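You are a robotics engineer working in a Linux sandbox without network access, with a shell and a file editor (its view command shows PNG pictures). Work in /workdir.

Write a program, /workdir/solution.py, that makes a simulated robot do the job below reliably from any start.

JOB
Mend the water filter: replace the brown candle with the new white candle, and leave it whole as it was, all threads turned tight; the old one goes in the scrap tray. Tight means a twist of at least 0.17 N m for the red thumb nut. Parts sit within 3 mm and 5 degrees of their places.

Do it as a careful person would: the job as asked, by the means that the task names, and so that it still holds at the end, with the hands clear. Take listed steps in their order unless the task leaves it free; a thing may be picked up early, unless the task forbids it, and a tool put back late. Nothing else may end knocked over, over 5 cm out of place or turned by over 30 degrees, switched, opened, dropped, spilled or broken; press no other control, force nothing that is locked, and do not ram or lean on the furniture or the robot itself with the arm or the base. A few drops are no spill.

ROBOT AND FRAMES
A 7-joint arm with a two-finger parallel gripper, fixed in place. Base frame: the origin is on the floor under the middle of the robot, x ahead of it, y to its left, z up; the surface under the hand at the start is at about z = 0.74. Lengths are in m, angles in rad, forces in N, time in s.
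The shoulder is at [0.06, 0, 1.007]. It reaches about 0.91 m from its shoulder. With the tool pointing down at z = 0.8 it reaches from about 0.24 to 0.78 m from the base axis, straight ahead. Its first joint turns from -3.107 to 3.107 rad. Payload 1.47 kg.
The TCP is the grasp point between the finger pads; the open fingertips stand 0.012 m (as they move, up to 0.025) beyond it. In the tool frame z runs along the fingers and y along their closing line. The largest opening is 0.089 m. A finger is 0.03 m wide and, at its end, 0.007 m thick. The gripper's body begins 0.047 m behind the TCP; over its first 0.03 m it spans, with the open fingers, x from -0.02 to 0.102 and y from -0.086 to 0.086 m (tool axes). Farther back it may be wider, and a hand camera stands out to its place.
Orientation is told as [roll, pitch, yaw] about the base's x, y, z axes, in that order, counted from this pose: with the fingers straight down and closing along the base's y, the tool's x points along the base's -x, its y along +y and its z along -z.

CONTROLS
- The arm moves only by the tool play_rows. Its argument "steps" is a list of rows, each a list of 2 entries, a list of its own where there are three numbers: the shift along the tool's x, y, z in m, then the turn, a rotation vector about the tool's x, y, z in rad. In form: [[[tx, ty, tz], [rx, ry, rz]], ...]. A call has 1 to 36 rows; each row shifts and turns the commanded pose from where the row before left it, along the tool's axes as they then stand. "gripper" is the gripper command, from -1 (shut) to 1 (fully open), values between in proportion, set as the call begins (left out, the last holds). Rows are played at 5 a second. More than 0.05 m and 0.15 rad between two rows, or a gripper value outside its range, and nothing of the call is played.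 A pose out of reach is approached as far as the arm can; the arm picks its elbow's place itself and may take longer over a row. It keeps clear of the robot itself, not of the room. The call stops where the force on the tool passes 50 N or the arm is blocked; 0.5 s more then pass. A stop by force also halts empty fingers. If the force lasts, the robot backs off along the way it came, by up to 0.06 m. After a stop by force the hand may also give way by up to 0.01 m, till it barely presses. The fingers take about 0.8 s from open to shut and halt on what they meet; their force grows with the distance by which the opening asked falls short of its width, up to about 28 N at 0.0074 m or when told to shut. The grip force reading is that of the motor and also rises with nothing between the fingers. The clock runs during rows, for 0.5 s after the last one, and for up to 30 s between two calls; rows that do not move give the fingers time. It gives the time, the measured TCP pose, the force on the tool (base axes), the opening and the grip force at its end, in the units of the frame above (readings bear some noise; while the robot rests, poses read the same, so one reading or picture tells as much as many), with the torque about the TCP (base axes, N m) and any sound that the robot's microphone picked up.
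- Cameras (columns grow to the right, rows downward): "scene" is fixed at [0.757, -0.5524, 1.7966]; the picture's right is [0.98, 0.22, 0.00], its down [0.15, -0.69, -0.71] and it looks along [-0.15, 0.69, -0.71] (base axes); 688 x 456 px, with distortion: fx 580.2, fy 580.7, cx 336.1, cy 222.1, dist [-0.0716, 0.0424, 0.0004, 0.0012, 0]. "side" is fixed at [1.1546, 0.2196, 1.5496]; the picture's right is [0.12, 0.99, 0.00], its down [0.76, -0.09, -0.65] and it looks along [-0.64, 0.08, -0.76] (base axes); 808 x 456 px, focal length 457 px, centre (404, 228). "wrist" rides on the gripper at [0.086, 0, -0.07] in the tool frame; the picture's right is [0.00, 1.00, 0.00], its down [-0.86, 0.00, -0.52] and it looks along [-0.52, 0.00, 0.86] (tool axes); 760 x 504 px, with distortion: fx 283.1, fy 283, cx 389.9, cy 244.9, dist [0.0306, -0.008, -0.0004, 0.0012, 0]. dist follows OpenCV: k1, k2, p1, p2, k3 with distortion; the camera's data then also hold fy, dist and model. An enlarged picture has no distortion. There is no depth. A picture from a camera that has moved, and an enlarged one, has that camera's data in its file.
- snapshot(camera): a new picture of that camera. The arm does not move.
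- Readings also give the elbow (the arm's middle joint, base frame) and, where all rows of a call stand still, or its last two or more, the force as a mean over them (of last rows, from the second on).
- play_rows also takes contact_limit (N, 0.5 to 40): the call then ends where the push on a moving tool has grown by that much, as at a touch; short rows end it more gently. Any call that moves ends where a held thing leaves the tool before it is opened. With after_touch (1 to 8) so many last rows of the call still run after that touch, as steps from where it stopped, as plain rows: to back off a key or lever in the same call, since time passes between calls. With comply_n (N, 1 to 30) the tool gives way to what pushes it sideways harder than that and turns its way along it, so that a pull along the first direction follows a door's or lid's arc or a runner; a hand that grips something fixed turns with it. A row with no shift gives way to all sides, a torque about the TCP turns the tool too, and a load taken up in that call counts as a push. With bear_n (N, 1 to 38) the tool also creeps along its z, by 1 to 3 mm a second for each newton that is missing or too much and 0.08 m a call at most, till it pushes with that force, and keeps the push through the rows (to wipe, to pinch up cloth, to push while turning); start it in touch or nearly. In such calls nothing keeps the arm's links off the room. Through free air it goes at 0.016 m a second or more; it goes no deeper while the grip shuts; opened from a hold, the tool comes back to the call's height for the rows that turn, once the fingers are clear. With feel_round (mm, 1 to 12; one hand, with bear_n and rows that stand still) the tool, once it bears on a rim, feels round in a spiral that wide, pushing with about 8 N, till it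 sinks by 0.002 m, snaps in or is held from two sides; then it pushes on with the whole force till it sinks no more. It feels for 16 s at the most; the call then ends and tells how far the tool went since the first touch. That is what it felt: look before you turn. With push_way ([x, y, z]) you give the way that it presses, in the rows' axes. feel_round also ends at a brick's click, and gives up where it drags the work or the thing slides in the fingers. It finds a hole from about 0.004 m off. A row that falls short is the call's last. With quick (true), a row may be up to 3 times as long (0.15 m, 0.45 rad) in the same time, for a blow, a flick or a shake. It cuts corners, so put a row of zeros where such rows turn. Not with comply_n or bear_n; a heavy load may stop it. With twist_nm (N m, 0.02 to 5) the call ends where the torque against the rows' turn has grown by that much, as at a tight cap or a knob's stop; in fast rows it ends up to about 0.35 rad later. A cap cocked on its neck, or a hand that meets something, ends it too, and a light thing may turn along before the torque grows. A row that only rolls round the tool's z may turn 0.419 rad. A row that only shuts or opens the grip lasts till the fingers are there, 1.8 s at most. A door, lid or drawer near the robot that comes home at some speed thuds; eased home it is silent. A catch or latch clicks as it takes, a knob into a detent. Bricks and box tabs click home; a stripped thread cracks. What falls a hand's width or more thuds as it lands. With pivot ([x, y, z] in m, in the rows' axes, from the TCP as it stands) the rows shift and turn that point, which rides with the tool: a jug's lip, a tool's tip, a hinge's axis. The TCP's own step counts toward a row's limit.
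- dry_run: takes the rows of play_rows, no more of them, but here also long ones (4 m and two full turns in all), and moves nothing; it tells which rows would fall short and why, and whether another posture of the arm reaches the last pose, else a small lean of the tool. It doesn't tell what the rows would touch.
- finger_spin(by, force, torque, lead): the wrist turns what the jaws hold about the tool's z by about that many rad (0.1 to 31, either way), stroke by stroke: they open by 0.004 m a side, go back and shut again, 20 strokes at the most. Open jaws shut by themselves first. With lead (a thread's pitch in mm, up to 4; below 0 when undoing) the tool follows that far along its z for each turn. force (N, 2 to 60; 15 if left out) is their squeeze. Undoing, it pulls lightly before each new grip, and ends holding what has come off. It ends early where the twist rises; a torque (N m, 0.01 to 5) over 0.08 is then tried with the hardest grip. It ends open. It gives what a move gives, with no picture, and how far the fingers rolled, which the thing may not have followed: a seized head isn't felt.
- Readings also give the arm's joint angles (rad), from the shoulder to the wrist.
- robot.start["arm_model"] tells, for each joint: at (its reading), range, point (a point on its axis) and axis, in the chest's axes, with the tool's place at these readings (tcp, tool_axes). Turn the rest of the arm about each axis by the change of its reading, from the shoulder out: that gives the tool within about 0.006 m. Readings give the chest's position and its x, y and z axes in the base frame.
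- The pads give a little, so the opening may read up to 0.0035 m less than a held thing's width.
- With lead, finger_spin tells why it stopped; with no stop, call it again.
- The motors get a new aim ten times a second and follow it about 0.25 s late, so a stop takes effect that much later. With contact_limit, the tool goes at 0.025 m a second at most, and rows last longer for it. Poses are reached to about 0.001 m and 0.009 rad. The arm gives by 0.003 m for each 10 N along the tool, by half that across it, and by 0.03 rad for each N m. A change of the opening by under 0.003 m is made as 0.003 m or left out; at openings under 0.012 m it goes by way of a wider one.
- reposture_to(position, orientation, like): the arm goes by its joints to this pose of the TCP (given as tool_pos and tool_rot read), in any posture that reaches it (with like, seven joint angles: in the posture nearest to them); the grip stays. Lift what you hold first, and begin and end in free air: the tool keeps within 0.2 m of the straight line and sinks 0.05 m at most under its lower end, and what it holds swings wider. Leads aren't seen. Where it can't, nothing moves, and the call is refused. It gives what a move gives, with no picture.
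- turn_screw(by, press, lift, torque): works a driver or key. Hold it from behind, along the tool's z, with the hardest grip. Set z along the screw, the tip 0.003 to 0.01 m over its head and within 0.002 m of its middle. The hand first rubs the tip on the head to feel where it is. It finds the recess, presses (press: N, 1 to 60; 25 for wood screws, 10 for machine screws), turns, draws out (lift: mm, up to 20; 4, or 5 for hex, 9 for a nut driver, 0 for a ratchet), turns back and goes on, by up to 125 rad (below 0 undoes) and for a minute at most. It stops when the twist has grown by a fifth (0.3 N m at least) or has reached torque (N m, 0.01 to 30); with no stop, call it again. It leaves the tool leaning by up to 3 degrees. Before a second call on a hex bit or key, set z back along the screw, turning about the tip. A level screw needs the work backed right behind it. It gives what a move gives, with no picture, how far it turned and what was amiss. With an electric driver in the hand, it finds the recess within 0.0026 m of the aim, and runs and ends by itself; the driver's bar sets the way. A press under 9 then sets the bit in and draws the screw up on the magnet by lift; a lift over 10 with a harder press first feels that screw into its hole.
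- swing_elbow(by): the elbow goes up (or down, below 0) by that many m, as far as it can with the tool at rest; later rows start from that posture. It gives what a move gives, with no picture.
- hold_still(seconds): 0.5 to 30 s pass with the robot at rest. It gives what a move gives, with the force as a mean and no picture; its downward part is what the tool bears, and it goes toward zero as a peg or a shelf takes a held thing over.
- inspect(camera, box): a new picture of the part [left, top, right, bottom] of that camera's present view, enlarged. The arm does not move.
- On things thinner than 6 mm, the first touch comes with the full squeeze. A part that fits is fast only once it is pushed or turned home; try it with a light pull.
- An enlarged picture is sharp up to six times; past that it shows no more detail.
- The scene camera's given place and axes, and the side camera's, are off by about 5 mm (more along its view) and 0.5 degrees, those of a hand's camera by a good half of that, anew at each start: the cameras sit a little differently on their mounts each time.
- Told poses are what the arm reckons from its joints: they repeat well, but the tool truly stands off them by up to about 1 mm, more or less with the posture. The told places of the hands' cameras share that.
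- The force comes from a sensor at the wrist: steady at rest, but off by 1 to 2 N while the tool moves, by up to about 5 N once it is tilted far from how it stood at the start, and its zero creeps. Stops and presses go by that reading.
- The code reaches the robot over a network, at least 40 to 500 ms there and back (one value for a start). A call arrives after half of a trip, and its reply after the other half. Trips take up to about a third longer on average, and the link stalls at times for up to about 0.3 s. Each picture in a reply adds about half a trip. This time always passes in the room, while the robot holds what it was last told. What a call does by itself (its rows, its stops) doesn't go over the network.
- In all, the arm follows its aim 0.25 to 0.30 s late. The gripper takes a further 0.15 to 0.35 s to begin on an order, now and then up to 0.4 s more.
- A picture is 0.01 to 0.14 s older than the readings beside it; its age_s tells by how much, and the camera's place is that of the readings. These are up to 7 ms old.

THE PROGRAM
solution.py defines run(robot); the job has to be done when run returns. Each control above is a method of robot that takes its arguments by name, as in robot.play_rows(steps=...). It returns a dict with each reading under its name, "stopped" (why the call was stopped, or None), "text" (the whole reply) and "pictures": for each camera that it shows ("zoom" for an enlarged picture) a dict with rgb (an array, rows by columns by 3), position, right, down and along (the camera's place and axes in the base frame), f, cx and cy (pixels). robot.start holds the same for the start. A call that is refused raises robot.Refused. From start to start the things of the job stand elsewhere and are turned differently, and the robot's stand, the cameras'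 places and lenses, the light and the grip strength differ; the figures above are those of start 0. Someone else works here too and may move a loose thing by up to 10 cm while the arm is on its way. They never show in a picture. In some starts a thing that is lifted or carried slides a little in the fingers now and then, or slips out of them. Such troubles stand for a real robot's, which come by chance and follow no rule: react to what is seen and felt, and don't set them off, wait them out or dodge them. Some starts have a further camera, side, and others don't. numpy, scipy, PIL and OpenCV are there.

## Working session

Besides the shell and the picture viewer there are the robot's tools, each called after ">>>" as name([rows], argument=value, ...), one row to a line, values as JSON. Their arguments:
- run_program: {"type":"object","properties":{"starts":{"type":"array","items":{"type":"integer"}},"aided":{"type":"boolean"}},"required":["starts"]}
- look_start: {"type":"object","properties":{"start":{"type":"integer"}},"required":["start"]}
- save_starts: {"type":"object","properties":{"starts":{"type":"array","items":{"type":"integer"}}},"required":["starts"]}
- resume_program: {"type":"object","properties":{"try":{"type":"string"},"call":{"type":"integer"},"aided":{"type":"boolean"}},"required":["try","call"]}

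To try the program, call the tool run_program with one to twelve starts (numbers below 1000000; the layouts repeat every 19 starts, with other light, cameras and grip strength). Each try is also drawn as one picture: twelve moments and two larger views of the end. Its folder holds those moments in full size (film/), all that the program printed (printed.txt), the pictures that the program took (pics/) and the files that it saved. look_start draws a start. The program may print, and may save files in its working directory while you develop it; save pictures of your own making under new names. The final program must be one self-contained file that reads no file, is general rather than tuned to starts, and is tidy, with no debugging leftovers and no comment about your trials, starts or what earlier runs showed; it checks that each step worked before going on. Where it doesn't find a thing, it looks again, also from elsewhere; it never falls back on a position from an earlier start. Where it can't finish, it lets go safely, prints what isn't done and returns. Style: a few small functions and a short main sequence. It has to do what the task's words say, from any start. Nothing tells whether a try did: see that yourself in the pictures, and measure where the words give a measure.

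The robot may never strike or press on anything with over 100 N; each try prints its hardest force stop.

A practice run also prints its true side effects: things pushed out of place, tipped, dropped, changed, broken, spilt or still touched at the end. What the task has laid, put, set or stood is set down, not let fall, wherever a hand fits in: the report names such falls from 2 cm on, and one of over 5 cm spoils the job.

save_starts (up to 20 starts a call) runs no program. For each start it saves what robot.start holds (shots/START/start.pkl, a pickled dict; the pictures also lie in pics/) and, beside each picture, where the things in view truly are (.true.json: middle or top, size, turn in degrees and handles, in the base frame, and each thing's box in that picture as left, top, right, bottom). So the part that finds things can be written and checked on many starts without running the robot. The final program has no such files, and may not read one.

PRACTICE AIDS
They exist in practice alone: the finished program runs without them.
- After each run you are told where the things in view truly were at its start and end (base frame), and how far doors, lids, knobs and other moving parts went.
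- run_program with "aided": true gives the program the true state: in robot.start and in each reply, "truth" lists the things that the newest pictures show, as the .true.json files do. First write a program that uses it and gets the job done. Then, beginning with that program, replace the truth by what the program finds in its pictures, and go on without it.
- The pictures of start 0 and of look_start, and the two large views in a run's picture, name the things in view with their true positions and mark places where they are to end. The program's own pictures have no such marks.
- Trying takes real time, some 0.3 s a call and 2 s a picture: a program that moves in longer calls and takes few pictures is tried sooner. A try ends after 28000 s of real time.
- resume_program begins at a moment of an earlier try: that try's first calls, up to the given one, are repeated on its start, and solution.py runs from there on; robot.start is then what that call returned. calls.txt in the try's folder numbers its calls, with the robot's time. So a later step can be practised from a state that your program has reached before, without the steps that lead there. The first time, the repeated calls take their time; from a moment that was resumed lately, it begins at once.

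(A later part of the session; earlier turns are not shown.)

View /workdir/w/m.png

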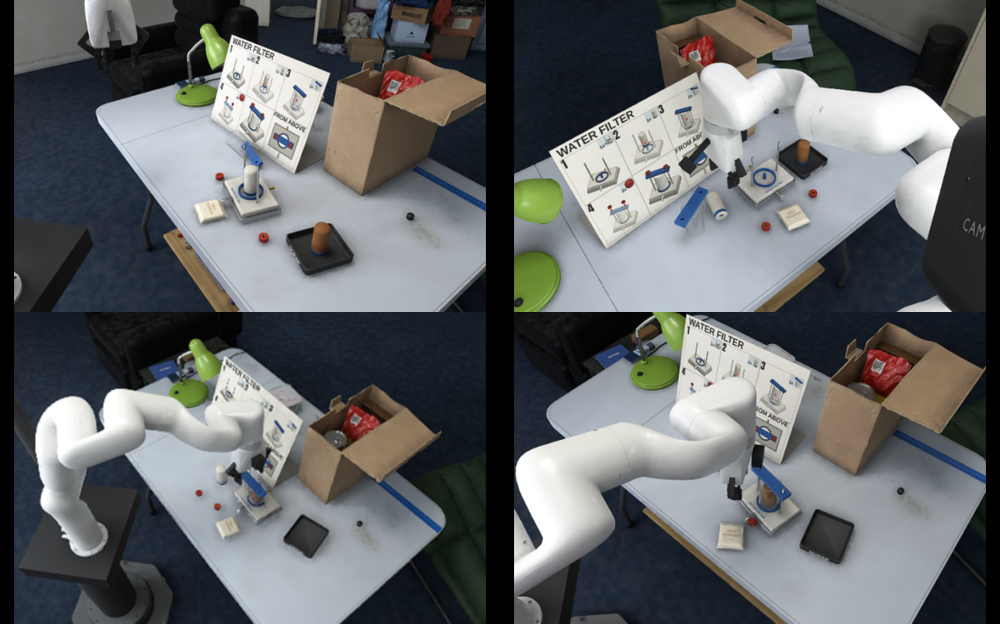

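```bash
cd /workdir; ls; wc -l src/*.py; cat w/build.sh; cat src/e_job.py
```

```text
pics
runs
shots
solution.py
src
src_bak1
src_bak2
src_bak3
start0
w
  203 src/a_shapes.py
  218 src/b_sight.py
  153 src/c_arm.py
  169 src/d_bench.py
  530 src/e_job.py
  117 src/z_debug.py
   49 src/z_exp1.py
   34 src/z_exp2.py
   11 src/z_exp3.py
   33 src/z_inject.py
   30 src/z_slip.py
    8 src/z_state.py
 1555 total
#!/bin/bash
cd /workdir; cat src/[a-y]_*.py > solution.py
for f in "$@"; do cat src/$f.py >> solution.py; done
python3 -c "import ast;ast.parse(open('solution.py').read())" && wc -l solution.py


# ---------------------------------------------------------------- looking and travelling

HIGH = 1.06                     # above all that stands on the table
CRUISE = TABLE + FILTER_TOP + 0.017


class Scout:
    """Carries the hand about and keeps the bench up to date."""

    def __init__(self, robot):
        self.robot, self.arm, self.bench = robot, Arm(robot), Bench()
        self.lens = View(robot.start['pictures']['wrist'], (1, 1, 1))
        self.perch = inv(self.arm.pose) @ self.lens.camera
        self.gains, self.mount = None, np.eye(4)
        self.held, self.grip, self.tried = None, None, []

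    def hang(self):
        """How far the hand, with what it holds, can reach below the TCP."""
        load = apply(self.grip, corners(SHAPES[self.held])) if self.held else np.zeros((1, 3))
        return max(0.03, norm(load, axis=1).max())

    def above(self, pose, level=CRUISE):
        return within_reach(moved(pose, max(0, level + self.hang() - pose[2, 3]) * UP))

    def aloof(self, pose):
        """An upright pose near this one where the hand can turn without meeting anything tall."""
        headroom, pose = self.bench.headroom(), self.above(frame(pose[:3, 3], angles(pose)[0]))
        clear = drawn_in(pose, lambda pose: pose[2, 3] > HIGH or under(headroom, pose[:3, 3])[0] > 0.11)
        return clear if norm(clear - pose) < 0.16 else self.above(pose, HIGH)

    def unwind(self, point):
        self.arm.unwind(self.above(facing(point, self.home_yaw()), HIGH + 0.03))

    def travel(self, goal):
        """Go up, across and down to the goal, clear of the filter and of anything taller."""
        if self.arm.tangled:
            self.arm.go(self.above(self.arm.pose, HIGH + 0.03))
            self.unwind(self.arm.pose[:3, 3])
        up, over = self.above(self.arm.pose), self.above(goal)
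        leave, come = self.aloof(up), self.aloof(over)
        line = np.linspace(leave[:3, 3], come[:3, 3], 20)
        high = line[:, 2].max() > HIGH or under(self.bench.headroom(), line).min() < 0.08
        detour = [self.above(leave, HIGH), self.above(come, HIGH)] if high else []
        for pose in (up, leave, *detour, come, over):
            if norm(pose - self.arm.pose) > 0.01:
                self.arm.go(pose, 0.03 if self.held else 0.04)
        if norm(goal - over) > 0.003 and self.arm.touch(goal, 0.01, 6):
            raise Mishap('the hand met something on its way down')

    def home_yaw(self):
        """The hand's yaw at which the fingers close across the filter's bar."""
        base = self.bench.poses['base']
        return angles(base if wrist_turn(base) < 2.8 else base @ frame(yaw=np.pi))[0]

    def hover(self, point, yaw=None, level=CRUISE):
        self.travel(self.aloof(self.above(facing(point, self.home_yaw() if yaw is None else yaw), level)))

    def picture(self, points=None, load=True, margin=0.12):
        """A view from the wrist camera, enlarged round the points if there are any."""
        hand = self.arm.pose
        if points is None:
            picture = self.robot.snapshot(camera='wrist')['pictures']['wrist']
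        else:
            size = self.lens.size
            pixels = np.clip(self.lens.project(points, hand @ self.perch @ self.mount)[0], 0, size)
            half = size / 2 * np.clip((np.ptp(pixels, axis=0) / size).max() + margin, 0.2, 0.99)
            centre = np.clip((pixels.min(0) + pixels.max(0)) / 2, half, size - 1 - half)
            box = [int(edge) for edge in (*(centre - half), *(centre + half))]
            picture = self.robot.inspect(camera='wrist', box=box)['pictures']['zoom']
        if self.gains is None:
            self.gains = grey_gains(picture['rgb'])
        ahead = [(solid, hand) for solid in hand_shape(self.arm.reading['opening'])[:3]]
        if self.held and load:
            ahead += [(solid, hand @ self.grip) for solid in SHAPES[self.held]]
        return View(picture, self.gains, self.mount, ahead)

    def close_up(self, name, pose, margin=0.12):
        return self.picture(apply(pose, corners(traced(self.bench.solids(name)))), margin=margin)

    def overviews(self, point):
        """Views from high up: round the point, then round the filter, then over the whole table."""
        base = self.bench.poses['base']
        places = [point] + [apply(base, (x, -0.1, 0)) for x in (-0.2, 0.2)] * bool(base[2, 3] > 0)
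        places += [SHOULDER + 0.45 * np.array([np.cos(a), np.sin(a), 0]) for a in (0.5, -0.3, 1.2)]
        for place, flip in product(places, (0, np.pi)):
            self.hover(place, angles(frame(place, self.home_yaw() + flip))[0], HIGH)
            view = self.picture()
            self.bench.chart(view)
            yield view

    def glance(self, name):
        """Look from where the hand is whether a thing is still about where it was, and note its pose."""
        bench, pose = self.bench, self.bench.poses[name]
        slack = FREE if name == 'housing' and tilt(pose) > 0.3 else FLAT
        if name in PARTS and bench.above_seat(name) < 0.03:
            slack = PEGGED
        score, pose, _ = fit([self.close_up(name, pose)], bench.solids(name), pose, slack, bench.others(name))
        if score > 0.5:
            bench.put(name, pose)
        return score > 0.5

    def clues(self, name, point):
        """Where a thing may be: on its seat if it went missing there, else as the overviews suggest."""
        if name in PARTS and norm((self.bench.seat(name)[:3, 3] - point)[:2]) < 0.01:
            yield self.bench.seat(name)
        visited = []
        for view in self.overviews(point):
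            found = [(score - 0.7 * norm((pose[:3, 3] - point)[:2]), pose)
                     for score, pose in self.bench.sightings(name, view) if score > 0.3]
            for _, pose in sorted(found, key=SCORE, reverse=True):
                if sum(norm(self.bench.middle(name, pose) - place) < 0.05 for place in visited) < 2:
                    visited.append(self.bench.middle(name, pose))
                    yield pose

    def search(self, name, point):
        """Find a thing that went missing near the point, looking at each clue from two sides."""
        for clue in self.clues(name, point):
            near, views = self.bench.middle(name, clue), []
            for turn in (-1, 1):
                self.hover(near, mid_yaw(near) + turn)
                views.append(self.close_up(name, clue, 0.22))
            score, pose = self.bench.pinpoint(name, views, clue)
            if score > 0.56:
                return self.bench.put(name, pose)
        raise Stuck(f'the {name} is nowhere to be seen')

    def find(self, name):
        """Make sure where a thing is."""
        if name in self.bench.riders('base'):
            with suppress(Stuck):
                self.find('base')
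        elif name in self.bench.poses:
            self.hover(self.bench.middle(name))
        if name not in self.bench.poses:
            self.search(name, self.arm.pose[:3, 3])
        elif not self.glance(name):
            self.search(name, self.bench.middle(name))

    def calibrate(self, pose):
        """Look at the filter from four sides, which tells both its pose and how the camera is mounted."""
        views = []
        for turn in (2.3, 0.8, -0.8, -2.3):
            self.hover(pose[:3, 3], mid_yaw(pose[:3, 3]) + turn)
            views.append(self.close_up('base', pose))
        score, pose, mount = fit(views, self.bench.solids('base'), pose, (0.01, 0.01, 0.0005, 0, 0, 0.1),
                                 mount_slack=(0.003,) * 3 + (0.006,) * 3)
        if score > 0.6:
            self.mount = mount
            self.bench.put('base', pose)
        return score > 0.6

    def survey(self):
        """Find the filter, the new candle and the tray, and chart the table round them."""
        bench = self.bench
        bench.poses = {'base': NOWHERE}
        bench.poses.update({name: bench.seat(name) for name in PARTS if name != 'white candle'})
        scene = self.robot.start['pictures']['scene']
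        score, pose = bench.locate('base', View(scene, grey_gains(scene['rgb'])))
        if score > 0.3:
            bench.put('base', pose)
        point = apply(pose, (0, -0.08, 0)) if score > 0.3 else self.arm.pose[:3, 3]
        self.unwind(point)
        for view in self.overviews(point):
            score, pose = bench.locate('base', view)
            if score > 0.55 and self.calibrate(pose):
                break
        else:
            raise Stuck('the filter is nowhere to be seen')
        views = list(islice(self.overviews(apply(bench.poses['base'], (0, -0.08, 0))), 2))
        for name in ('tray', 'white candle'):
            score, pose = bench.locate(name, *views)
            if score > 0.3:
                bench.put(name, pose)
            self.find(name)


# ---------------------------------------------------------------- handling the parts

STANDOFF = 0.055
SWING = 2.6                     # half a stroke of the wrist
TIGHT = 0.2                     # N m


def backed(pose, distance):
    return moved(pose, distance * pose[:3, 2])


def squared(grip, point):
    """A part's pose in the hand once the fingers, shut at this point of it, have brought its axis between them."""
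    between = np.array([1, 0, 1])
    square = moved(grip, 0, np.cross(grip[:3, 2], grip[:3, 2] * between))
    return moved(square, apply(grip, point) * between - apply(square, point))


class Fitter(Scout):
    """Takes the parts off and puts them on."""

    def choose(self, name, options, opening=None):
        """Of (penalty, hand pose) pairs, the reachable one that costs least, with its cost.

        Crowding, leaning and turning add to the cost, and so does having tried a like pose in this step.
        """
        def cost(pose):
            tries = sum(norm(pose - other) < 0.8 and norm((pose - other)[:, 3]) < 0.06 for other in self.tried)
            return crowding(pose) + 0.1 * strain(pose) + 0.002 * abs(angles(pose)[0] - yaw) + 0.03 * tries

        yaw = angles(self.arm.pose)[0] if self.held else self.home_yaw()
        crowding = self.bench.crowding(name, opening or PARTS[name].width + 0.02)
        ranked = [(penalty + cost(pose), pose) for penalty, pose in options
                  if wrist_turn(pose) < 2.85 and not overreach(moved(pose, 0.04 * UP))]
        for option in sorted(ranked, key=SCORE)[:40]:
            if self.arm.can_reach(option[1]):
                return option
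        raise Stuck(f'the arm does not reach where the {name} is or has to go')

    def grasp(self, name, yaw, pitch=0.0):
        """The hand's pose that holds a part, with the fingertips clear of what it rests on."""
        part, pose = PARTS[name], self.bench.poses[name]
        across = frame(yaw=yaw, pitch=pitch)[:3, 2] @ pose[:3, 2] < 0.75
        hand = backed(frame(apply(pose, part.hold[int(across)] * UP), yaw, pitch), part.depth)
        sunk = max(lowest(pose, part.solids), TABLE) + 0.001 - lowest(hand, hand_shape(part.width))
        return backed(hand, max(sunk, 0) / np.cos(pitch))

    def grasps(self, name):
        """Ways to take a part. A fallen one is taken leaning toward its top, to be tipped upright."""
        pose = self.bench.poses[name]
        most, least = (-0.35, 0) if name in NUTS else (-0.5, -0.3)
        if tilt(pose) > 2.5:
            ways = [(0, yaw, most) for yaw in YAWS] + [(0.015, yaw, least) for yaw in YAWS]
        elif tilt(pose) > 0.3:
            yaw, slant = heading(-pose[:3, 2]), min(tilt(pose), 1)
            propped = name == 'housing' and abs(pose[2, 0]) > 0.5 * slant
            ways = [(0, yaw + np.pi, slant)] if propped else [(0, yaw, most * slant), (0.015, yaw, least)]
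            ways += [(0.05, yaw + np.pi, min(tilt(pose) - np.pi / 2, 0))]
        else:
            yaws = heading(pose[:3, 0]) + YAWS[::12] if name == 'housing' else self.home_yaw() + YAWS
            ways = [(0.4 * pitch ** 2, yaw, pitch) for yaw in yaws for pitch in (0, 0.24, -0.35)]
        return [(penalty, self.grasp(name, yaw, pitch)) for penalty, yaw, pitch in ways]

    def reach_for(self, name, yaw, pitch):
        """Bring the open fingers round a part, after a last look at it."""
        self.arm.open(PARTS[name].width + 0.02)
        self.travel(within_reach(backed(self.grasp(name, yaw, pitch), STANDOFF)))
        before = self.bench.poses[name]
        if not self.glance(name) or norm(self.bench.poses[name][:3, 3] - before[:3, 3]) > 0.015:
            raise Mishap('it is no longer where it was')
        goal = self.grasp(name, yaw, pitch)
        self.arm.go(within_reach(backed(goal, STANDOFF - 0.005)), exact=True)
        if self.arm.touch(goal):
            raise Mishap('the fingers met something on their way')
        self.arm.go(goal, exact=True)

    def let_go(self, name):
        self.arm.open(PARTS[name].width + 0.02)
        self.arm.go(within_reach(backed(self.arm.pose, STANDOFF)), 0.02)

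    def regrips(self, name, way):
        """Grip a nut again and again, with the wrist wound back to turn it off (way 1) or on (-1).

        Each time it gives what the wrist's torque read with the fingers open.
        """
        arm, yaw = self.arm, mid_yaw(self.bench.seat(name)[:3, 3]) - way * SWING
        self.reach_for(name, yaw, 0)
        for _ in range(16):
            zero = arm.twist
            arm.shut(PARTS[name].width)
            yield zero
            arm.open(PARTS[name].width + 0.01)
            arm.spin(yaw - angles(arm.pose)[0])
            arm.go(self.grasp(name, yaw))
        raise Mishap('it turns without coming to an end')

    def stroke(self, name, way, **limit):
        """Turn the gripped nut through the wrist's range, following its thread; true if it ran freely."""
        height = self.bench.above_seat(name)
        rise = np.clip(height + way * 2 * SWING * LEAD, 0, THREAD) - height
        self.bench.poses[name] = moved(self.bench.seat(name), (height + rise) * UP)
        return self.arm.spin(way * 2 * SWING, rise, **limit)

    def unscrew(self, name):
        """Turn a nut till a light pull lifts it off its stud; gives the hand's pose before that pull."""
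        for _ in self.regrips(name, 1):
            self.stroke(name, 1)
            if self.bench.above_seat(name) > THREAD - 0.0002:
                hand = self.arm.pose
                if not self.arm.touch(moved(hand, 0.012 * UP), 0.002, 5):
                    return hand
                self.arm.go(hand)

    def run_down(self, name):
        """Turn a nut on till it bears, and ease it again, so that it does not tip the housing."""
        for _ in self.regrips(name, -1):
            if not self.stroke(name, -1, twist_nm=0.1):
                self.arm.spin(min(0.6, 2.9 - wrap(angles(self.arm.pose)[0] - mid_yaw(self.arm.pose[:3, 3]))))
                return self.let_go(name)

    def twist_home(self, name):
        """Turn a nut on in small steps till it has borne the twist that makes it tight four times."""
        firm = 0
        for zero in self.regrips(name, -1):
            for _ in range(int(2 * SWING / 0.15)):
                self.arm.play([[[0, 0, 0], [0, 0, 0.15]]])
                firm += self.arm.twist - zero > TIGHT
                if firm == 4:
                    return self.let_go(name)

    def shove(self, name):
        """Push a part out into the open with the fingers shut."""
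        bench, options = self.bench, []
        points, centre = apply(bench.poses[name], corners(SHAPES[name])), bench.middle(name)
        floor = points[:, 2].min()
        blocked = bench.heights(name) > floor + 0.004
        room = np.minimum.reduce([inset(~blocked) - 3 * inset(blocked), bench.brink() - 0.07, bench.headroom() - 0.07])
        for yaw in YAWS:
            way = frame(yaw=yaw)[:3, 0]
            start = centre + ((points - centre) @ way).min() * way - 0.024 * way + (floor + 0.028 - centre[2]) * UP
            gain = sum(under(room, points + step * way).min() for step in (0.02, 0.04, 0.06))
            options.append((-gain, frame(start, yaw)))
        _, start = self.choose(name, options, 0.001)
        self.tried.append(start)
        self.arm.open(0.003)
        self.travel(start)
        self.arm.touch(start @ frame((0.065, 0, 0)), force=2.5)
        self.arm.go(self.arm.pose @ frame((-0.008, 0, 0.05)))
        bench.poses[name] = moved(bench.poses[name], 0.05 * start[:3, 0])

    def pick(self, name):
        bench, arm = self.bench, self.arm
        if name in NUTS and name in bench.riders('base'):
            hand = self.unscrew(name)
        else:
            cost, hand = self.choose(name, self.grasps(name))
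            if cost > 0.2 and bench.middle(name)[2] < TABLE + 0.05:
                self.shove(name)
                raise Mishap('it lay too close to something and had to be pushed clear')
            self.tried.append(hand)
            self.reach_for(name, *angles(hand)[:2])
            arm.shut(PARTS[name].width)
            hand = arm.pose
        self.held, self.grip = name, squared(inv(hand) @ bench.poses.pop(name), PARTS[name].hold[0] * UP)
        arm.go(self.above(moved(hand, 0.02 * UP)), 0.012)

    def check_grip(self):
        """See how the held part sits in the fingers now."""
        hand, solids = self.arm.pose, SHAPES[self.held]
        view = self.picture(apply(hand @ self.grip, corners(solids)), load=False)
        guesses = [hand @ frame(-drop * UP, pitch=swing) @ self.grip for drop in (0, 0.012, 0.028) for swing in (0, -0.25, 0.25)]
        score, pose = best_fit([view], solids, guesses, (0.002, 0.001, 0.005, 0.005, 0.1, 0.03),
                               self.bench.others(), hand)
        if score > 0.35:
            self.grip = inv(hand) @ pose

    def righting(self):
        """The hand's pitch that stands the held part up or, if that is too much, lays it level."""
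        needed = wrap(-np.arctan2(self.grip[0, 2], self.grip[2, 2]))
        most = 1.7 if self.held in NUTS else 1.3
        pitch = next(angle for angle in wrap(needed + np.array([0, -1, 1, 2]) * np.pi / 2) if -0.5 < angle < most)
        return min(pitch, 1.08)

    def release(self):
        name, self.held = self.held, None
        self.bench.poses[name] = settled(self.arm.pose @ self.grip, SHAPES[name])
        self.let_go(name)

    def placing(self, spots, pitches):
        """The hand's pose that rests the held part on the best of the spots, a lying one with its top in reach."""
        solids, fingers, options = SHAPES[self.held], hand_shape(PARTS[self.held].width), []
        for yaw, pitch in product(angles(self.arm.pose)[0] + YAWS[::2], pitches):
            turn = frame(yaw=yaw, pitch=pitch)
            foot = apply(turn @ self.grip, middle(solids))
            foot[2] = min(lowest(turn @ self.grip, solids), lowest(turn, fingers) + 0.001)
            options += [(cost + 0.05 * abs((turn @ self.grip)[:3, 2] @ inward(spot) - 0.7)
                         + 0.2 * abs(pitch - pitches[0]), moved(turn, spot - foot)) for cost, spot in spots]
        return self.choose(self.held, options)[1]

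    def set_down(self, goal, floor):
        """Lower the held part by touch till it rests on the floor at this height, and let go."""
        self.tried.append(goal)
        self.travel(moved(goal, 0.035 * UP))
        self.arm.touch(moved(goal, 0.008 * UP))
        slack = min(0.005, lowest(goal, hand_shape(PARTS[self.held].width)) - floor)
        self.arm.touch(moved(goal, -slack * UP), 0.002, 3)
        if self.arm.pose[2, 3] > goal[2, 3] + 0.012:
            raise Mishap('it met something above the place where it was to stand')
        self.release()

    def park(self):
        """Set the held part on a bare spot of the table, as upright as the hand can turn it."""
        free_spots = partial(self.bench.free_spots, self.held, 0.03 * (tilt(self.grip) > 0.6))
        for _ in chain(range(3), self.overviews(self.arm.pose[:3, 3])):
            if free_spots():
                aim = self.placing(free_spots(), [self.righting()])[:3, 3]
                self.hover(aim, angles(self.arm.pose)[0])
                self.bench.chart(self.picture())
                spots = [(cost, spot) for cost, spot in free_spots() if norm((spot - aim)[:2]) < 0.1]
                if spots:
                    self.check_grip()
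                    return self.set_down(self.placing(spots, [self.righting()]), TABLE)
        raise Stuck('there is no bare spot on the table')

    def scrap(self):
        self.find('tray')
        self.check_grip()
        spot = self.bench.poses['tray'][:3, 3] + 0.004 * UP
        level = min(wrap(-np.arctan2(self.grip[0, 2], self.grip[2, 2]) + np.arange(4) * np.pi / 2), key=abs)
        spots = [(0, spot), (0.0025, spot + 0.012 * inward(spot))]
        self.set_down(self.placing(spots, level + np.arange(8) * 0.09), spot[2])

    def seating(self):
        """The hand's pose that puts the held part in its place on the base."""
        seat, pitch = self.bench.seat(self.held), self.righting()
        yaw = self.home_yaw()
        if self.held == 'housing':
            yaw -= wrap(heading((frame(pitch=pitch) @ self.grip)[:3, 0]), np.pi)
        turn = frame(yaw=yaw, pitch=pitch)
        return moved(turn, seat[:3, 3] - (turn @ self.grip)[:3, 3])

    def press_home(self, goal):
        """Lower the held part to the goal, feeling for the way where it lands on a rim; true if it got there."""
        self.arm.touch(moved(goal, -0.004 * UP), 0.002, 5)
        for _ in range(3):
            if self.arm.pose[2, 3] > goal[2, 3] + 0.0035:
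                self.arm.play([STILL] * 30, bear_n=8, feel_round=4)
        return self.arm.pose[2, 3] < goal[2, 3] + 0.0035

    def mount_part(self):
        """Put the held part on its peg or studs; if it won't go on, park it to take it afresh."""
        name, arm = self.held, self.arm
        rest = THREAD * (name in NUTS) * UP
        for _ in range(3):
            self.find('base')
            self.check_grip()
            if tilt(self.grip) > 0.25:
                break
            goal = self.seating()
            self.travel(moved(goal, (PARTS[name].entry + 0.006) * UP))
            if self.press_home(moved(goal, rest)):
                self.release()
                self.bench.poses[name] = moved(self.bench.seat(name), rest)
                return
            arm.go(self.above(arm.pose), 0.012)
        self.park()

    def back_off(self):
        """After a mishap: leave whatever the fingers are at. A part that got away has to be searched for."""
        if self.held and not self.arm.still_holds():
            self.held = None
        if not self.held:
            self.arm.open(max(self.arm.reading['opening'] + 0.012, 0.04))
        self.arm.go(self.above(self.arm.pose), 0.012)

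    def until(self, name, done, action):
        """Look at a part and act on it, again and again, till it is seen to be done."""
        self.tried = []
        for _ in range(10):
            try:
                if not self.held:
                    self.find(name)
                    if done():
                        return
                action()
            except Mishap as mishap:
                print(f'The {name}: {mishap}. Trying again.')
                self.back_off()
        raise Stuck(f'the {name} would not go to its place')

    def bring(self, name, done, deliver):
        def action():
            if not self.held:
                self.pick(name)
            deliver()
        self.until(name, done, action)

    def set_aside(self, name):
        def stands_clear():
            pose = self.bench.poses[name]
            return tilt(pose) < 0.2 and not self.bench.over('base', pose[:3, 3], (0.09, 0.07))
        self.bring(name, stands_clear, self.park)

    def throw_out(self, name):
        def in_tray():
            point = self.bench.middle(name)
            return self.bench.over('tray', point, (0.04, 0.045)) and point[2] < TABLE + 0.05
        self.bring(name, in_tray, self.scrap)

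    def put_on(self, name):
        def on_its_seat():
            return self.bench.above_seat(name) < 0.003 + THREAD * (name in NUTS)
        self.bring(name, on_its_seat, lambda: self.park() if tilt(self.grip) > 0.25 else self.mount_part())

    def screw(self, name, how):
        """Turn a nut on in the given way, and see that it is down on the housing then."""
        turned = []
        self.until(name, lambda: turned and self.bench.above_seat(name) < 0.0018, lambda: turned.append(how(name)))

    def finish(self):
        """Look once more at the tray and the filter, and take the hand away."""
        self.throw_out('brown candle')
        self.find('base')
        self.hover(apply(self.bench.poses['base'], (0, -0.12, 0)), level=HIGH)

    def give_up(self):
        """Set down what is held, and take the hand away."""
        def lower_here():
            self.arm.touch(moved(self.arm.pose, (TABLE + 0.025 - self.arm.pose[2, 3]) * UP))
            self.release()
        for step in (self.back_off, self.park, lower_here, self.back_off):
            with suppress(Mishap, Stuck, self.robot.Refused):
                if self.held or step == self.back_off:
                    step()


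def run(robot):
    fitter = Fitter(robot)
    steps = [('find the parts', fitter.survey),
             *((f'take off the {name}', partial(fitter.set_aside, name)) for name in (*NUTS, 'housing')),
             ('put the brown candle in the tray', partial(fitter.throw_out, 'brown candle')),
             *((f'put on the {name}', partial(fitter.put_on, name)) for name in ('white candle', 'housing', *NUTS)),
             *((f'run down the {name}', partial(fitter.screw, name, fitter.run_down)) for name in NUTS),
             *((f'tighten the {name}', partial(fitter.screw, name, fitter.twist_home)) for name in NUTS * 2),
             ('check the filter', fitter.finish)]
    for k, (title, step) in enumerate(steps):
        try:
            step()
        except (Mishap, Stuck, robot.Refused) as trouble:
            print(f'Stopped: {trouble}. Not done: {", ".join(title for title, _ in steps[k:])}.')
            return fitter.give_up()
    print('The filter is mended.')
```

```bash
cd /workdir; cat src/d_bench.py
```

```text
# ---------------------------------------------------------------- what stands where

CELL = 0.004
GRID = np.dstack(np.meshgrid(np.arange(-0.1, 1.1, CELL), np.arange(-0.8, 0.9, CELL), [TABLE]))
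OUT = norm((GRID - SHOULDER)[..., :2], axis=2)
UNSEEN, BARE, TALL, OTHER = range(4)


def cells(points):
    """The column and row of the table's grid under each point."""
    index = np.round((np.atleast_2d(points)[:, :2] - GRID[0, 0, :2]) / CELL).astype(np.int32)
    return np.clip(index, 0, np.int32(GRID.shape[1::-1]) - 1)


def under(grid, points):
    return grid[tuple(cells(points).T[::-1])]


def inset(mask):
    """How far inside the mask each cell lies, in m."""
    return cv2.distanceTransform(np.uint8(mask), cv2.DIST_L2, 5) * CELL


class Bench:
    """The poses of the things as last seen, and a map of the rest of the table."""

    def __init__(self):
        self.poses = {}
        self.ground = np.full(GRID.shape[:2], UNSEEN, np.uint8)

    def seat(self, name):
        return self.poses['base'] @ PARTS[name].seat

    def over(self, name, point, half):
        """Whether the point lies within a rectangle round the middle of a thing."""
        return name in self.poses and (abs(apply(inv(self.poses[name]), point)[:2]) < half).all()

    def middle(self, name, pose=None):
        return apply(self.poses[name] if pose is None else pose, middle(SHAPES[name]))

    def above_seat(self, name):
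        """How far straight above its place on the base a part stands; inf if it is elsewhere."""
        offset = inv(self.seat(name)) @ self.poses[name]
        return offset[2, 3] if norm(offset[:2, 3]) < 0.003 and tilt(offset) < 0.09 else np.inf

    def riders(self, name):
        """The parts that move with a thing."""
        return [part for part in PARTS if name == 'base' and part in self.poses and self.above_seat(part) < 0.012]

    def solids(self, name):
        """A thing's solids, with those of its riders, in its own frame."""
        return SHAPES[name] + [solid.at(inv(self.poses[name]) @ self.poses[part], 'candle' not in part)
                               for part in self.riders(name) for solid in SHAPES[part]]

    def others(self, name=None):
        """All solids but those of this thing and its riders, each with its pose."""
        own = [name, *self.riders(name)]
        return [(solid, pose) for other, pose in self.poses.items() if other not in own for solid in SHAPES[other]]

    def put(self, name, pose):
        for part in self.riders(name):
            self.poses[part] = pose @ inv(self.poses[name]) @ self.poses[part]
        self.poses[name] = pose

    def chart(self, view):
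        """Note which of the table near the camera is bare, and where pale things stand up from it."""
        near = norm(GRID[..., :2] - view.camera[:2, 3], axis=2) < 0.45
        near[near] = view.sight(GRID[near], [])[0]
        near = inset(near) > 0.02
        near[near] = view.sight(GRID[near], self.others())[0]
        pixels = view.project(GRID[near])[0].round().astype(int).T[::-1]
        bare = cv2.blur(view.maps['table'], (5, 5))[tuple(pixels)] > 0.5
        self.ground[near] = np.where(bare, BARE, np.where(view.rgb[..., 0][tuple(pixels)] > 80, TALL, OTHER))

    def heights(self, but=None):
        """The height of the known things over the table's grid."""
        heights = np.full(GRID.shape[:2], TABLE, np.float32)
        placed = [apply(pose, solid.points) for solid, pose in self.others(but)]
        for points in sorted(placed, key=lambda points: points[:, 2].max()):
            cv2.fillConvexPoly(heights, cv2.convexHull(cells(points)), float(points[:, 2].max()))
        return heights

    def crowding(self, name, opening):
        """A function that tells how badly the hand, at a pose, crowds things other than this one."""
        hand = np.concatenate([solid.filling() for solid in hand_shape(opening)])
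        layers = np.dstack([*(cv2.dilate(self.heights(name), np.ones((k, k))) for k in (1, 3, 9)),
                            TABLE + np.minimum(3 * self.patches(TALL), 0.3)])

        def cost(pose):
            points = apply(pose, hand)
            return (under(layers, points) - points[:, 2:]).max(0).clip(0) @ (10, 3, 1, 1.5)
        return cost

    def patches(self, kind):
        """How deep each cell lies in an unknown thing of this kind, with any print on it filled in."""
        filled = cv2.morphologyEx(np.uint8(self.ground == kind), cv2.MORPH_CLOSE, np.ones((7, 7)))
        return inset(filled & (self.heights() < TABLE + 0.001))

    def headroom(self):
        """How far each cell is from anything so large that it may stand higher than the filter."""
        return inset((self.patches(TALL) < 0.055) | (OUT < 0.35)) - 0.055

    def brink(self):
        """How far each cell is from the table's edge."""
        return inset(self.patches(OTHER) < 0.055) - 0.055

    def room(self, but=None):
        """How far each cell is from the nearest thing or edge."""
        return inset((cv2.medianBlur(self.ground, 5) == BARE) & (self.heights(but) < TABLE + 0.001))

    def free_spots(self, name, elbow_room=0.0):
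        """Bare spots for a part with their costs, the best first: roomy, near the filter, far from the edge."""
        lack = PARTS[name].room - self.room(name)
        cost = (0.2 * norm(GRID - self.poses['base'][:3, 3], axis=2)
                + 3 * np.maximum(lack, 0) + np.maximum(lack + elbow_room, 0)
                + 0.4 * np.maximum(0.11 - self.headroom(), 0) + 0.4 * np.maximum(0.16 - self.brink(), 0))
        if name in NUTS and 'housing' in self.riders('base'):
            cost += sum(0.1 * (norm(GRID - kept, axis=2) < 0.1) for _, kept in self.free_spots('housing')[:1])
        good = (lack < 0.018) & (OUT > 0.32) & (OUT < 0.62)
        spots = []
        for spot in sorted(zip(cost[good], GRID[good]), key=SCORE)[:2000]:
            if all(abs(spot[1] - other).max() > 0.018 for _, other in spots):
                spots.append(spot)
        return spots

    def guesses(self, name, view, count):
        """For each patch of one of a thing's colours: a few poses, standing and fallen, that explain it."""
        solids = self.solids(name)
        turns = PARTS[name].rests if name in PARTS else all_round(ON_FOOT)
        likely = (self.patches(TALL) < 0.04) & (inset(self.ground != BARE) < 0.09) | (name == 'base')
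        keys = solids[:1] if name in NUTS else traced(solids)
        for solid, floor in product(keys, (TABLE, TABLE + PLATE) if name in PARTS else (TABLE,)):
            alike = [(other, pose) for other, pose in self.others(name) if other.colour == solid.colour]
            size = np.prod(np.sort(np.ptp(solid.points, axis=0))[1:])
            rests = [moved(turn, (floor - lowest(turn, solids)) * UP) for turn in turns]
            centres = [apply(rest, middle([solid])) for rest in rests]
            for pixel, area in view.blobs(solid.colour):
                point = view.at_height(pixel, centres[0][2])
                if (0.08 < area * view.project(point)[1][0] ** 2 / size < 2.5
                        and 0.2 < norm(point - SHOULDER) < 0.95 and under(likely, point)[0]
                        and (floor == TABLE or self.over('base', point, (0.08, 0.06)))
                        and not view.sight([point], alike)[1][0]):
                    poses = [moved(rest, view.at_height(pixel, centre[2]) - centre)
                             for rest, centre in zip(rests, centres)]
                    yield pick_of([(view.cover(solids, pose), pose) for pose in poses], count)

    def sightings(self, name, view):
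        """The scores and poses of all that looks like a thing in a picture."""
        return [best_fit([view], self.solids(name), group, FLAT, self.others(name))
                for group in self.guesses(name, view, 4)]

    def locate(self, name, *views):
        return max((found for view in views for found in self.sightings(name, view)), key=SCORE, default=(0, NOWHERE))

    def pinpoint(self, name, views, clue):
        """A thing's score and pose in views from two sides of a likely pose; a part may also be propped up."""
        solids, others = self.solids(name), self.others(name)
        guesses = [pose for view in views for group in self.guesses(name, view, 16) for pose in group
                   if norm(self.middle(name, pose) - self.middle(name, clue)) < 0.06]
        if name not in PARTS:
            return best_fit(views, solids, guesses, FLAT, others)
        raised = [moved(self.seat(name), rise * UP) for rise in (0, 0.012, 0.025)]
        score, askew = best_fit(views, solids, guesses + raised, FREE, others)
        score, pose = max((score - 0.06, askew), best_fit(views, solids, guesses, RESTING, others),
                          best_fit(views, solids, raised, PEGGED, others), key=SCORE)
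        gap = lowest(pose, solids) - TABLE
        return score, moved(pose, -gap * (gap < 0.004) * UP)
```

```bash
cd /workdir; cat src/a_shapes.py src/c_arm.py
```

```text
"""Mend the water filter: swap its brown candle for the white one.

Every part is a few coloured convex solids. Their outlines are fitted to the pictures to find the
parts, to see how they sit in the fingers and to check each step.
"""
from contextlib import suppress
from functools import partial
from itertools import chain, combinations, islice, product
from operator import itemgetter

import cv2
import numpy as np
from numpy.linalg import inv, norm
from scipy.spatial import ConvexHull
from scipy.spatial.transform import Rotation

TABLE = 0.74
SHOULDER = np.array([0.06, 0, 1.007])
UP = np.array([0, 0, 1.0])
YAWS = np.arange(24) * np.pi / 12


class Mishap(Exception):
    """A move went wrong; the step can be tried again."""


class Stuck(Exception):
    """A step can't be done."""


# ---------------------------------------------------------------- frames and shapes

def frame(xyz=(0, 0, 0), yaw=0.0, pitch=0.0, roll=0.0):
    pose = np.eye(4)
    pose[:3, :3] = Rotation.from_euler('xyz', [roll, pitch, yaw]).as_matrix()
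    pose[:3, 3] = xyz
    return pose


NOWHERE = frame(-UP)


def moved(pose, shift, turn=(0, 0, 0)):
    """The pose shifted, and turned about its origin, in the axes that it is given in."""
    out = pose.copy()
    out[:3, :3] = cv2.Rodrigues(np.asarray(turn, float))[0] @ pose[:3, :3]
    out[:3, 3] += shift
    return out


def apply(pose, points):
    return np.asarray(points) @ pose[:3, :3].T + pose[:3, 3]


def wrap(angle, period=2 * np.pi):
    return (angle + period / 2) % period - period / 2


def heading(vector):
    return np.arctan2(vector[1], vector[0])


def tilt(pose):
    return np.arccos(np.clip(pose[2, 2], -1, 1))


class Solid:
    """A convex body; traced if its outline shows as the end of its colour, hollow if it hides nothing."""

    def __init__(self, colour, points, traced=True, hollow=False):
        self.colour, self.points, self.traced, self.hollow = colour, np.array(points, float), traced, hollow
        self.planes = np.unique(ConvexHull(self.points).equations.round(7), axis=0)
        self.inside = np.concatenate([share * self.points + (1 - share) * self.points.mean(0) for share in (0.3, 0.7)])

    def at(self, pose, traced=True):
        return Solid(self.colour, apply(pose, self.points), self.traced and traced, self.hollow)

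    def contains(self, points):
        return (points @ self.planes[:, :3].T + self.planes[:, 3]).max(1) < 1e-5

    def filling(self):
        """Points along its edges and all through it."""
        edges = [np.linspace(a, b, 11) for a, b in combinations(self.points, 2)]
        ticks = [np.linspace(a, b, int((b - a) / 0.01) + 2) for a, b in zip(self.points.min(0), self.points.max(0))]
        points = np.concatenate([*edges, list(product(*ticks))])
        return points[self.contains(points)]

    def crossed(self, eye, targets):
        """How far along the way from eye to each target the body begins; inf if it is missed."""
        rate = (targets - eye) @ self.planes[:, :3].T + 1e-12
        share = -(self.planes[:, :3] @ eye + self.planes[:, 3]) / rate
        enter = np.where(rate < 0, share, 0).max(1)
        return np.where(enter < np.where(rate > 0, share, np.inf).min(1), enter, np.inf)


def lathe(colour, profile, **kind):
    turn = np.linspace(0, 2 * np.pi, 32 if kind.get('traced', True) else 12, endpoint=False)
    return Solid(colour, [(r * np.cos(a), r * np.sin(a), z) for r, z in profile for a in turn], **kind)


def rod(colour, radius, low, high, **kind):
    return lathe(colour, [(radius, low), (radius, high)], **kind)


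def block(colour, xs, ys, zs, **kind):
    return Solid(colour, list(product(xs, ys, zs)), **kind)


def traced(solids):
    return [solid for solid in solids if solid.traced]


def corners(solids):
    return np.concatenate([solid.points for solid in solids])


def middle(solids):
    return (corners(solids).min(0) + corners(solids).max(0)) / 2


def lowest(pose, solids):
    return apply(pose, corners(solids))[:, 2].min()


def settled(pose, solids):
    """The pose in which a thing that is let go comes to stand or lie."""
    axis = np.cross(pose[:3, 2], UP)
    level = moved(pose, 0, wrap(tilt(pose), np.pi / 2) * axis / (norm(axis) + 1e-9))
    return moved(level, (lowest(pose, solids) - lowest(level, solids)) * UP)


class Part:
    """A piece of the filter. Its frame has the origin in the middle of its foot.

    seat: its place on the base. entry: how far above that it first meets its peg or studs.
    width: what the fingers span. hold: the heights at which they take it, standing and lying.
    depth: how far beyond the TCP that point is held. room: the radius it needs on the table.
    rests: the ways in which it can stand or lie.
    """

    def __init__(self, solids, seat, entry, width, hold, depth, room, rests):
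        self.solids, self.seat, self.entry, self.rests = solids, frame(seat), entry, rests
        self.width, self.hold, self.depth, self.room = width, hold, depth, room


STUD, PLATE, FILTER_TOP = 0.046, 0.03, 0.148
THREAD, LEAD = 0.0063, 0.001 / (2 * np.pi)
NUTS = ('left nut', 'right nut')
ON_FOOT, ON_SIDE, ON_HEAD = (frame(roll=roll) for roll in (0, np.pi / 2, np.pi))


def all_round(*turns):
    return [frame(yaw=yaw) @ turn for turn in turns for yaw in YAWS]


def thumb_nut(x):
    solids = [rod('red', 0.0117, 0.004, 0.015), rod('brass', 0.00485, 0.015, 0.0152), rod('red', 0.0079, 0, 0.004)]
    return Part(solids, (x, 0, 0.133), 0.015, 0.024, (0.009, 0.0095), 0.018, 0.05,
                [ON_FOOT, ON_HEAD, *all_round(ON_SIDE)])


def candle(colour):
    body = [(0.018, 0.0083), (0.018, 0.0706), (0.017, 0.074), (0.0134, 0.078), (0.004, 0.08)]
    solids = [rod('blue', 0.0183, 0, 0.0083), lathe(colour, body)]
    return Part(solids, (0, 0, PLATE), 0.023, 0.036, (0.061, 0.05), 0.014, 0.07, [ON_FOOT, *all_round(ON_SIDE)])


def housing():
    solids = [block('blue', (-0.06, 0.06), (-0.0139, 0.0139), (0.0917, 0.103)),
              rod('glass', 0.028, 0, 0.0917, traced=False, hollow=True)]
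    rests = all_round(ON_FOOT, ON_SIDE @ frame(yaw=0.14), ON_SIDE @ frame(yaw=-0.14), frame(pitch=1.24))
    return Part(solids, (0, 0, PLATE), 0.027, 0.056, (0.074, 0.05), 0.015, 0.08, rests)


PARTS = {'left nut': thumb_nut(-STUD), 'right nut': thumb_nut(STUD), 'housing': housing(),
         'brown candle': candle('brown'), 'white candle': candle('white')}
SHAPES = {name: part.solids for name, part in PARTS.items()}
SHAPES['tray'] = [block('black', (-0.055, 0.055), (-0.06, 0.06), (0, 0.021), hollow=True)]
PLINTH = block('white', (-0.072, 0.072), (-0.051, 0.051), (0, PLATE), traced=False)
SHAPES['base'] = [
    rod('blue', 0.0333, PLATE, PLATE + 0.009, hollow=True),
    rod('brass', 0.0033, 0.05, 0.069).at(frame((0, 0, 0.021), roll=-np.pi / 2)),
    PLINTH,
    rod('steel', 0.003, 0, 0.03, traced=False).at(frame((0, -0.05, 0.02), roll=np.pi / 2)),
    *(rod('steel', 0.0035, PLATE, FILTER_TOP, traced=False).at(frame((x, 0, 0))) for x in (-STUD, STUD))]


def fingertip(opening):
    """How far the fingers end beyond the TCP."""
    return np.interp(opening, [0.03, 0.056, 0.075, 0.089], [0.0245, 0.021, 0.017, 0.012])


def hand_shape(opening):
    """Fingers, body, wrist, motor and camera, in the hand's frame: z up the hand, the camera at -x."""
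    tip, inner = -fingertip(opening), opening / 2 - 0.0005
    side = [(inner, tip), (inner + 0.009, tip), (inner + 0.018, tip + 0.012), (inner, 0.047),
            (inner + 0.045, 0.047)]
    fingers = [Solid('hand', [(x, sign * y, z) for x in (-0.0155, 0.0155) for y, z in side])
               for sign in (-1, 1)]
    return fingers + [block('hand', (-0.021, 0.021), (-0.065, 0.065), (0.047, 0.15)),
                      block('hand', (-0.055, 0.055), (-0.055, 0.055), (0.15, 0.3)),
                      block('hand', (0.02, 0.052), (-0.025, 0.025), (0.08, 0.15)),
                      block('hand', (-0.102, -0.06), (-0.016, 0.016), (0.047, 0.1))]


# ---------------------------------------------------------------- arm

TOOL_AXES = np.array([-1, 1, -1])
STILL = [[0, 0, 0], [0, 0, 0]]


def mid_yaw(xyz):
    """The hand's yaw at the middle of the wrist's range; its camera then points away from the robot."""
    return heading(np.asarray(xyz) - SHOULDER) - np.pi


def angles(pose):
    """Yaw, pitch and roll of a pose of the hand, the yaw counted within the wrist's range."""
    roll, pitch, yaw = Rotation.from_matrix(pose[:3, :3]).as_euler('xyz')
    return np.array([mid_yaw(pose[:3, 3]) + wrap(yaw - mid_yaw(pose[:3, 3])), pitch, roll])


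def wrist_turn(pose):
    return abs(angles(pose)[0] - mid_yaw(pose[:3, 3]))


def facing(xyz, yaw):
    """An upright pose of the hand, as near to this yaw as the wrist can turn."""
    return frame(xyz, np.clip(yaw, mid_yaw(xyz) - 2.8, mid_yaw(xyz) + 2.8))


def overreach(pose):
    """By how much the wrist would have to stand farther from the shoulder than it can."""
    wrist = apply(pose, (0, 0, 0.247)) - SHOULDER
    return max(0.0, np.hypot(norm(wrist[:2]) - 0.076, wrist[2]) - 0.64)


def inward(xyz):
    """The level direction from a point toward the robot."""
    return frame(yaw=mid_yaw(xyz))[:3, 0]


def strain(pose):
    """How far the hand leans straight at the robot, which flips the wrist, or out over the far table."""
    near, side = frame(yaw=-mid_yaw(pose[:3, 3]))[:2, :3] @ pose[:3, 2]
    out = norm((pose[:3, 3] - SHOULDER)[:2])
    return max(0.0, near - abs(side) - 1.5 * (out - 0.2), min(out - 0.5 - near, -near))


def drawn_in(pose, fits):
    """The pose, moved toward the robot till it fits."""
    while not fits(pose) and norm((pose[:3, 3] - SHOULDER)[:2]) > 0.3:
        pose = moved(pose, 0.004 * inward(pose[:3, 3]))
    return pose


def within_reach(pose):
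    return drawn_in(pose, lambda pose: not overreach(pose))


class Arm:
    """Moves the hand. Its poses are those of the TCP, with z up the hand and the camera at -x."""

    def __init__(self, robot):
        self.robot, self.reading, self.width = robot, robot.start, None

    @property
    def pose(self):
        return frame(self.reading['tool_pos'], *self.reading['tool_rot'][::-1])

    @property
    def twist(self):
        return self.reading['wrist_torque'][2]

    @property
    def tangled(self):
        """Whether the joints have wandered far from their plain posture for an upright hand."""
        joints = self.reading['joint angles']
        return tilt(self.pose) < 0.1 and (abs(joints[0]) > 2.4 or abs(joints[4]) > 1.2 or joints[5] < 0.2)

    def play(self, rows, **options):
        """Play rows; true if all were played."""
        for k in range(0, len(rows), 36):
            self.reading = self.robot.play_rows(steps=rows[k:k + 36], **options)
            if self.width and (self.reading['opening'] < self.width - 0.008
                               or 'left the tool' in str(self.reading['stopped'])):
                self.width = None
                raise Mishap('it slipped in the fingers')
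            if self.reading['stopped']:
                return False
        return True

    def rows_to(self, goal, pace=0.04, turn=0.14):
        start = self.pose
        first, shift, swing = angles(start), goal[:3, 3] - start[:3, 3], angles(goal) - angles(start)
        count = int(max(norm(shift) / pace, norm(swing) / turn)) + 1
        path = [frame(start[:3, 3] + shift * s, *(first + swing * s)) for s in np.linspace(0, 1, count + 1)]
        steps = [inv(a) @ b for a, b in zip(path, path[1:])]
        return [[(TOOL_AXES * step[:3, 3]).tolist(),
                 (TOOL_AXES * Rotation.from_matrix(step[:3, :3]).as_rotvec()).tolist()] for step in steps]

    def can_reach(self, goal):
        return 'would fall short' not in self.robot.dry_run(steps=self.rows_to(goal, 0.1, 0.3))

    def expect(self, goal):
        if norm((self.pose - goal)[:3, 3]) > 0.006:
            raise Mishap('the arm fell short')

    def go(self, goal, pace=0.04, exact=False):
        """Move through free air."""
        for _ in range(3 if exact else 1):
            error = inv(goal) @ self.pose
            if norm(error[:3, 3]) < 0.0003 and norm(error[:3, :3] - np.eye(3)) < 0.004:
                return
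            if not self.play(self.rows_to(goal, pace) + [STILL]):
                raise Mishap(f'the arm was stopped: {self.reading["stopped"]}')
        if exact:
            self.expect(goal)

    def touch(self, goal, pace=0.005, force=4):
        """Move gently; true if something was met on the way."""
        if not self.play(self.rows_to(goal, pace), contact_limit=force):
            return True
        self.expect(goal)
        return False

    def spin(self, angle, rise=0.0, pace=0.41, **options):
        """Turn about the hand's axis, anticlockwise from above; true if nothing stopped it."""
        count = int(abs(angle) / pace) + 1
        return self.play([[[0, 0, -rise / count], [0, 0, -angle / count]]] * count, **options)

    def open(self, width=0.089):
        self.width = None
        self.play([STILL], gripper=float(min(2 * width / 0.089 - 1, 1)))

    def shut(self, width):
        """Grip a thing of this width."""
        self.play([STILL], gripper=-1)
        if abs(self.reading['opening'] - width) > 0.005:
            raise Mishap('the fingers did not close on it')
        self.width = width

    def still_holds(self):
        """Let the fingers settle, and tell whether anything is between them."""
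        self.width = None
        self.play([STILL] * 5)
        self.width = self.reading['opening'] if self.reading['opening'] > 0.01 else None
        return bool(self.width)

    def unwind(self, goal):
        """Go to the pose in the plain posture: the elbow up and the wrist within its range."""
        yaw, out = angles(goal)[0], mid_yaw(goal[:3, 3]) + np.pi
        with suppress(self.robot.Refused):
            self.reading = self.robot.reposture_to(
                position=goal[:3, 3].tolist(), orientation=[0, 0, float(wrap(yaw))],
                like=[float(out), 0, 0, 1.8, 0, 1.4, float(out - yaw - np.pi)])
```

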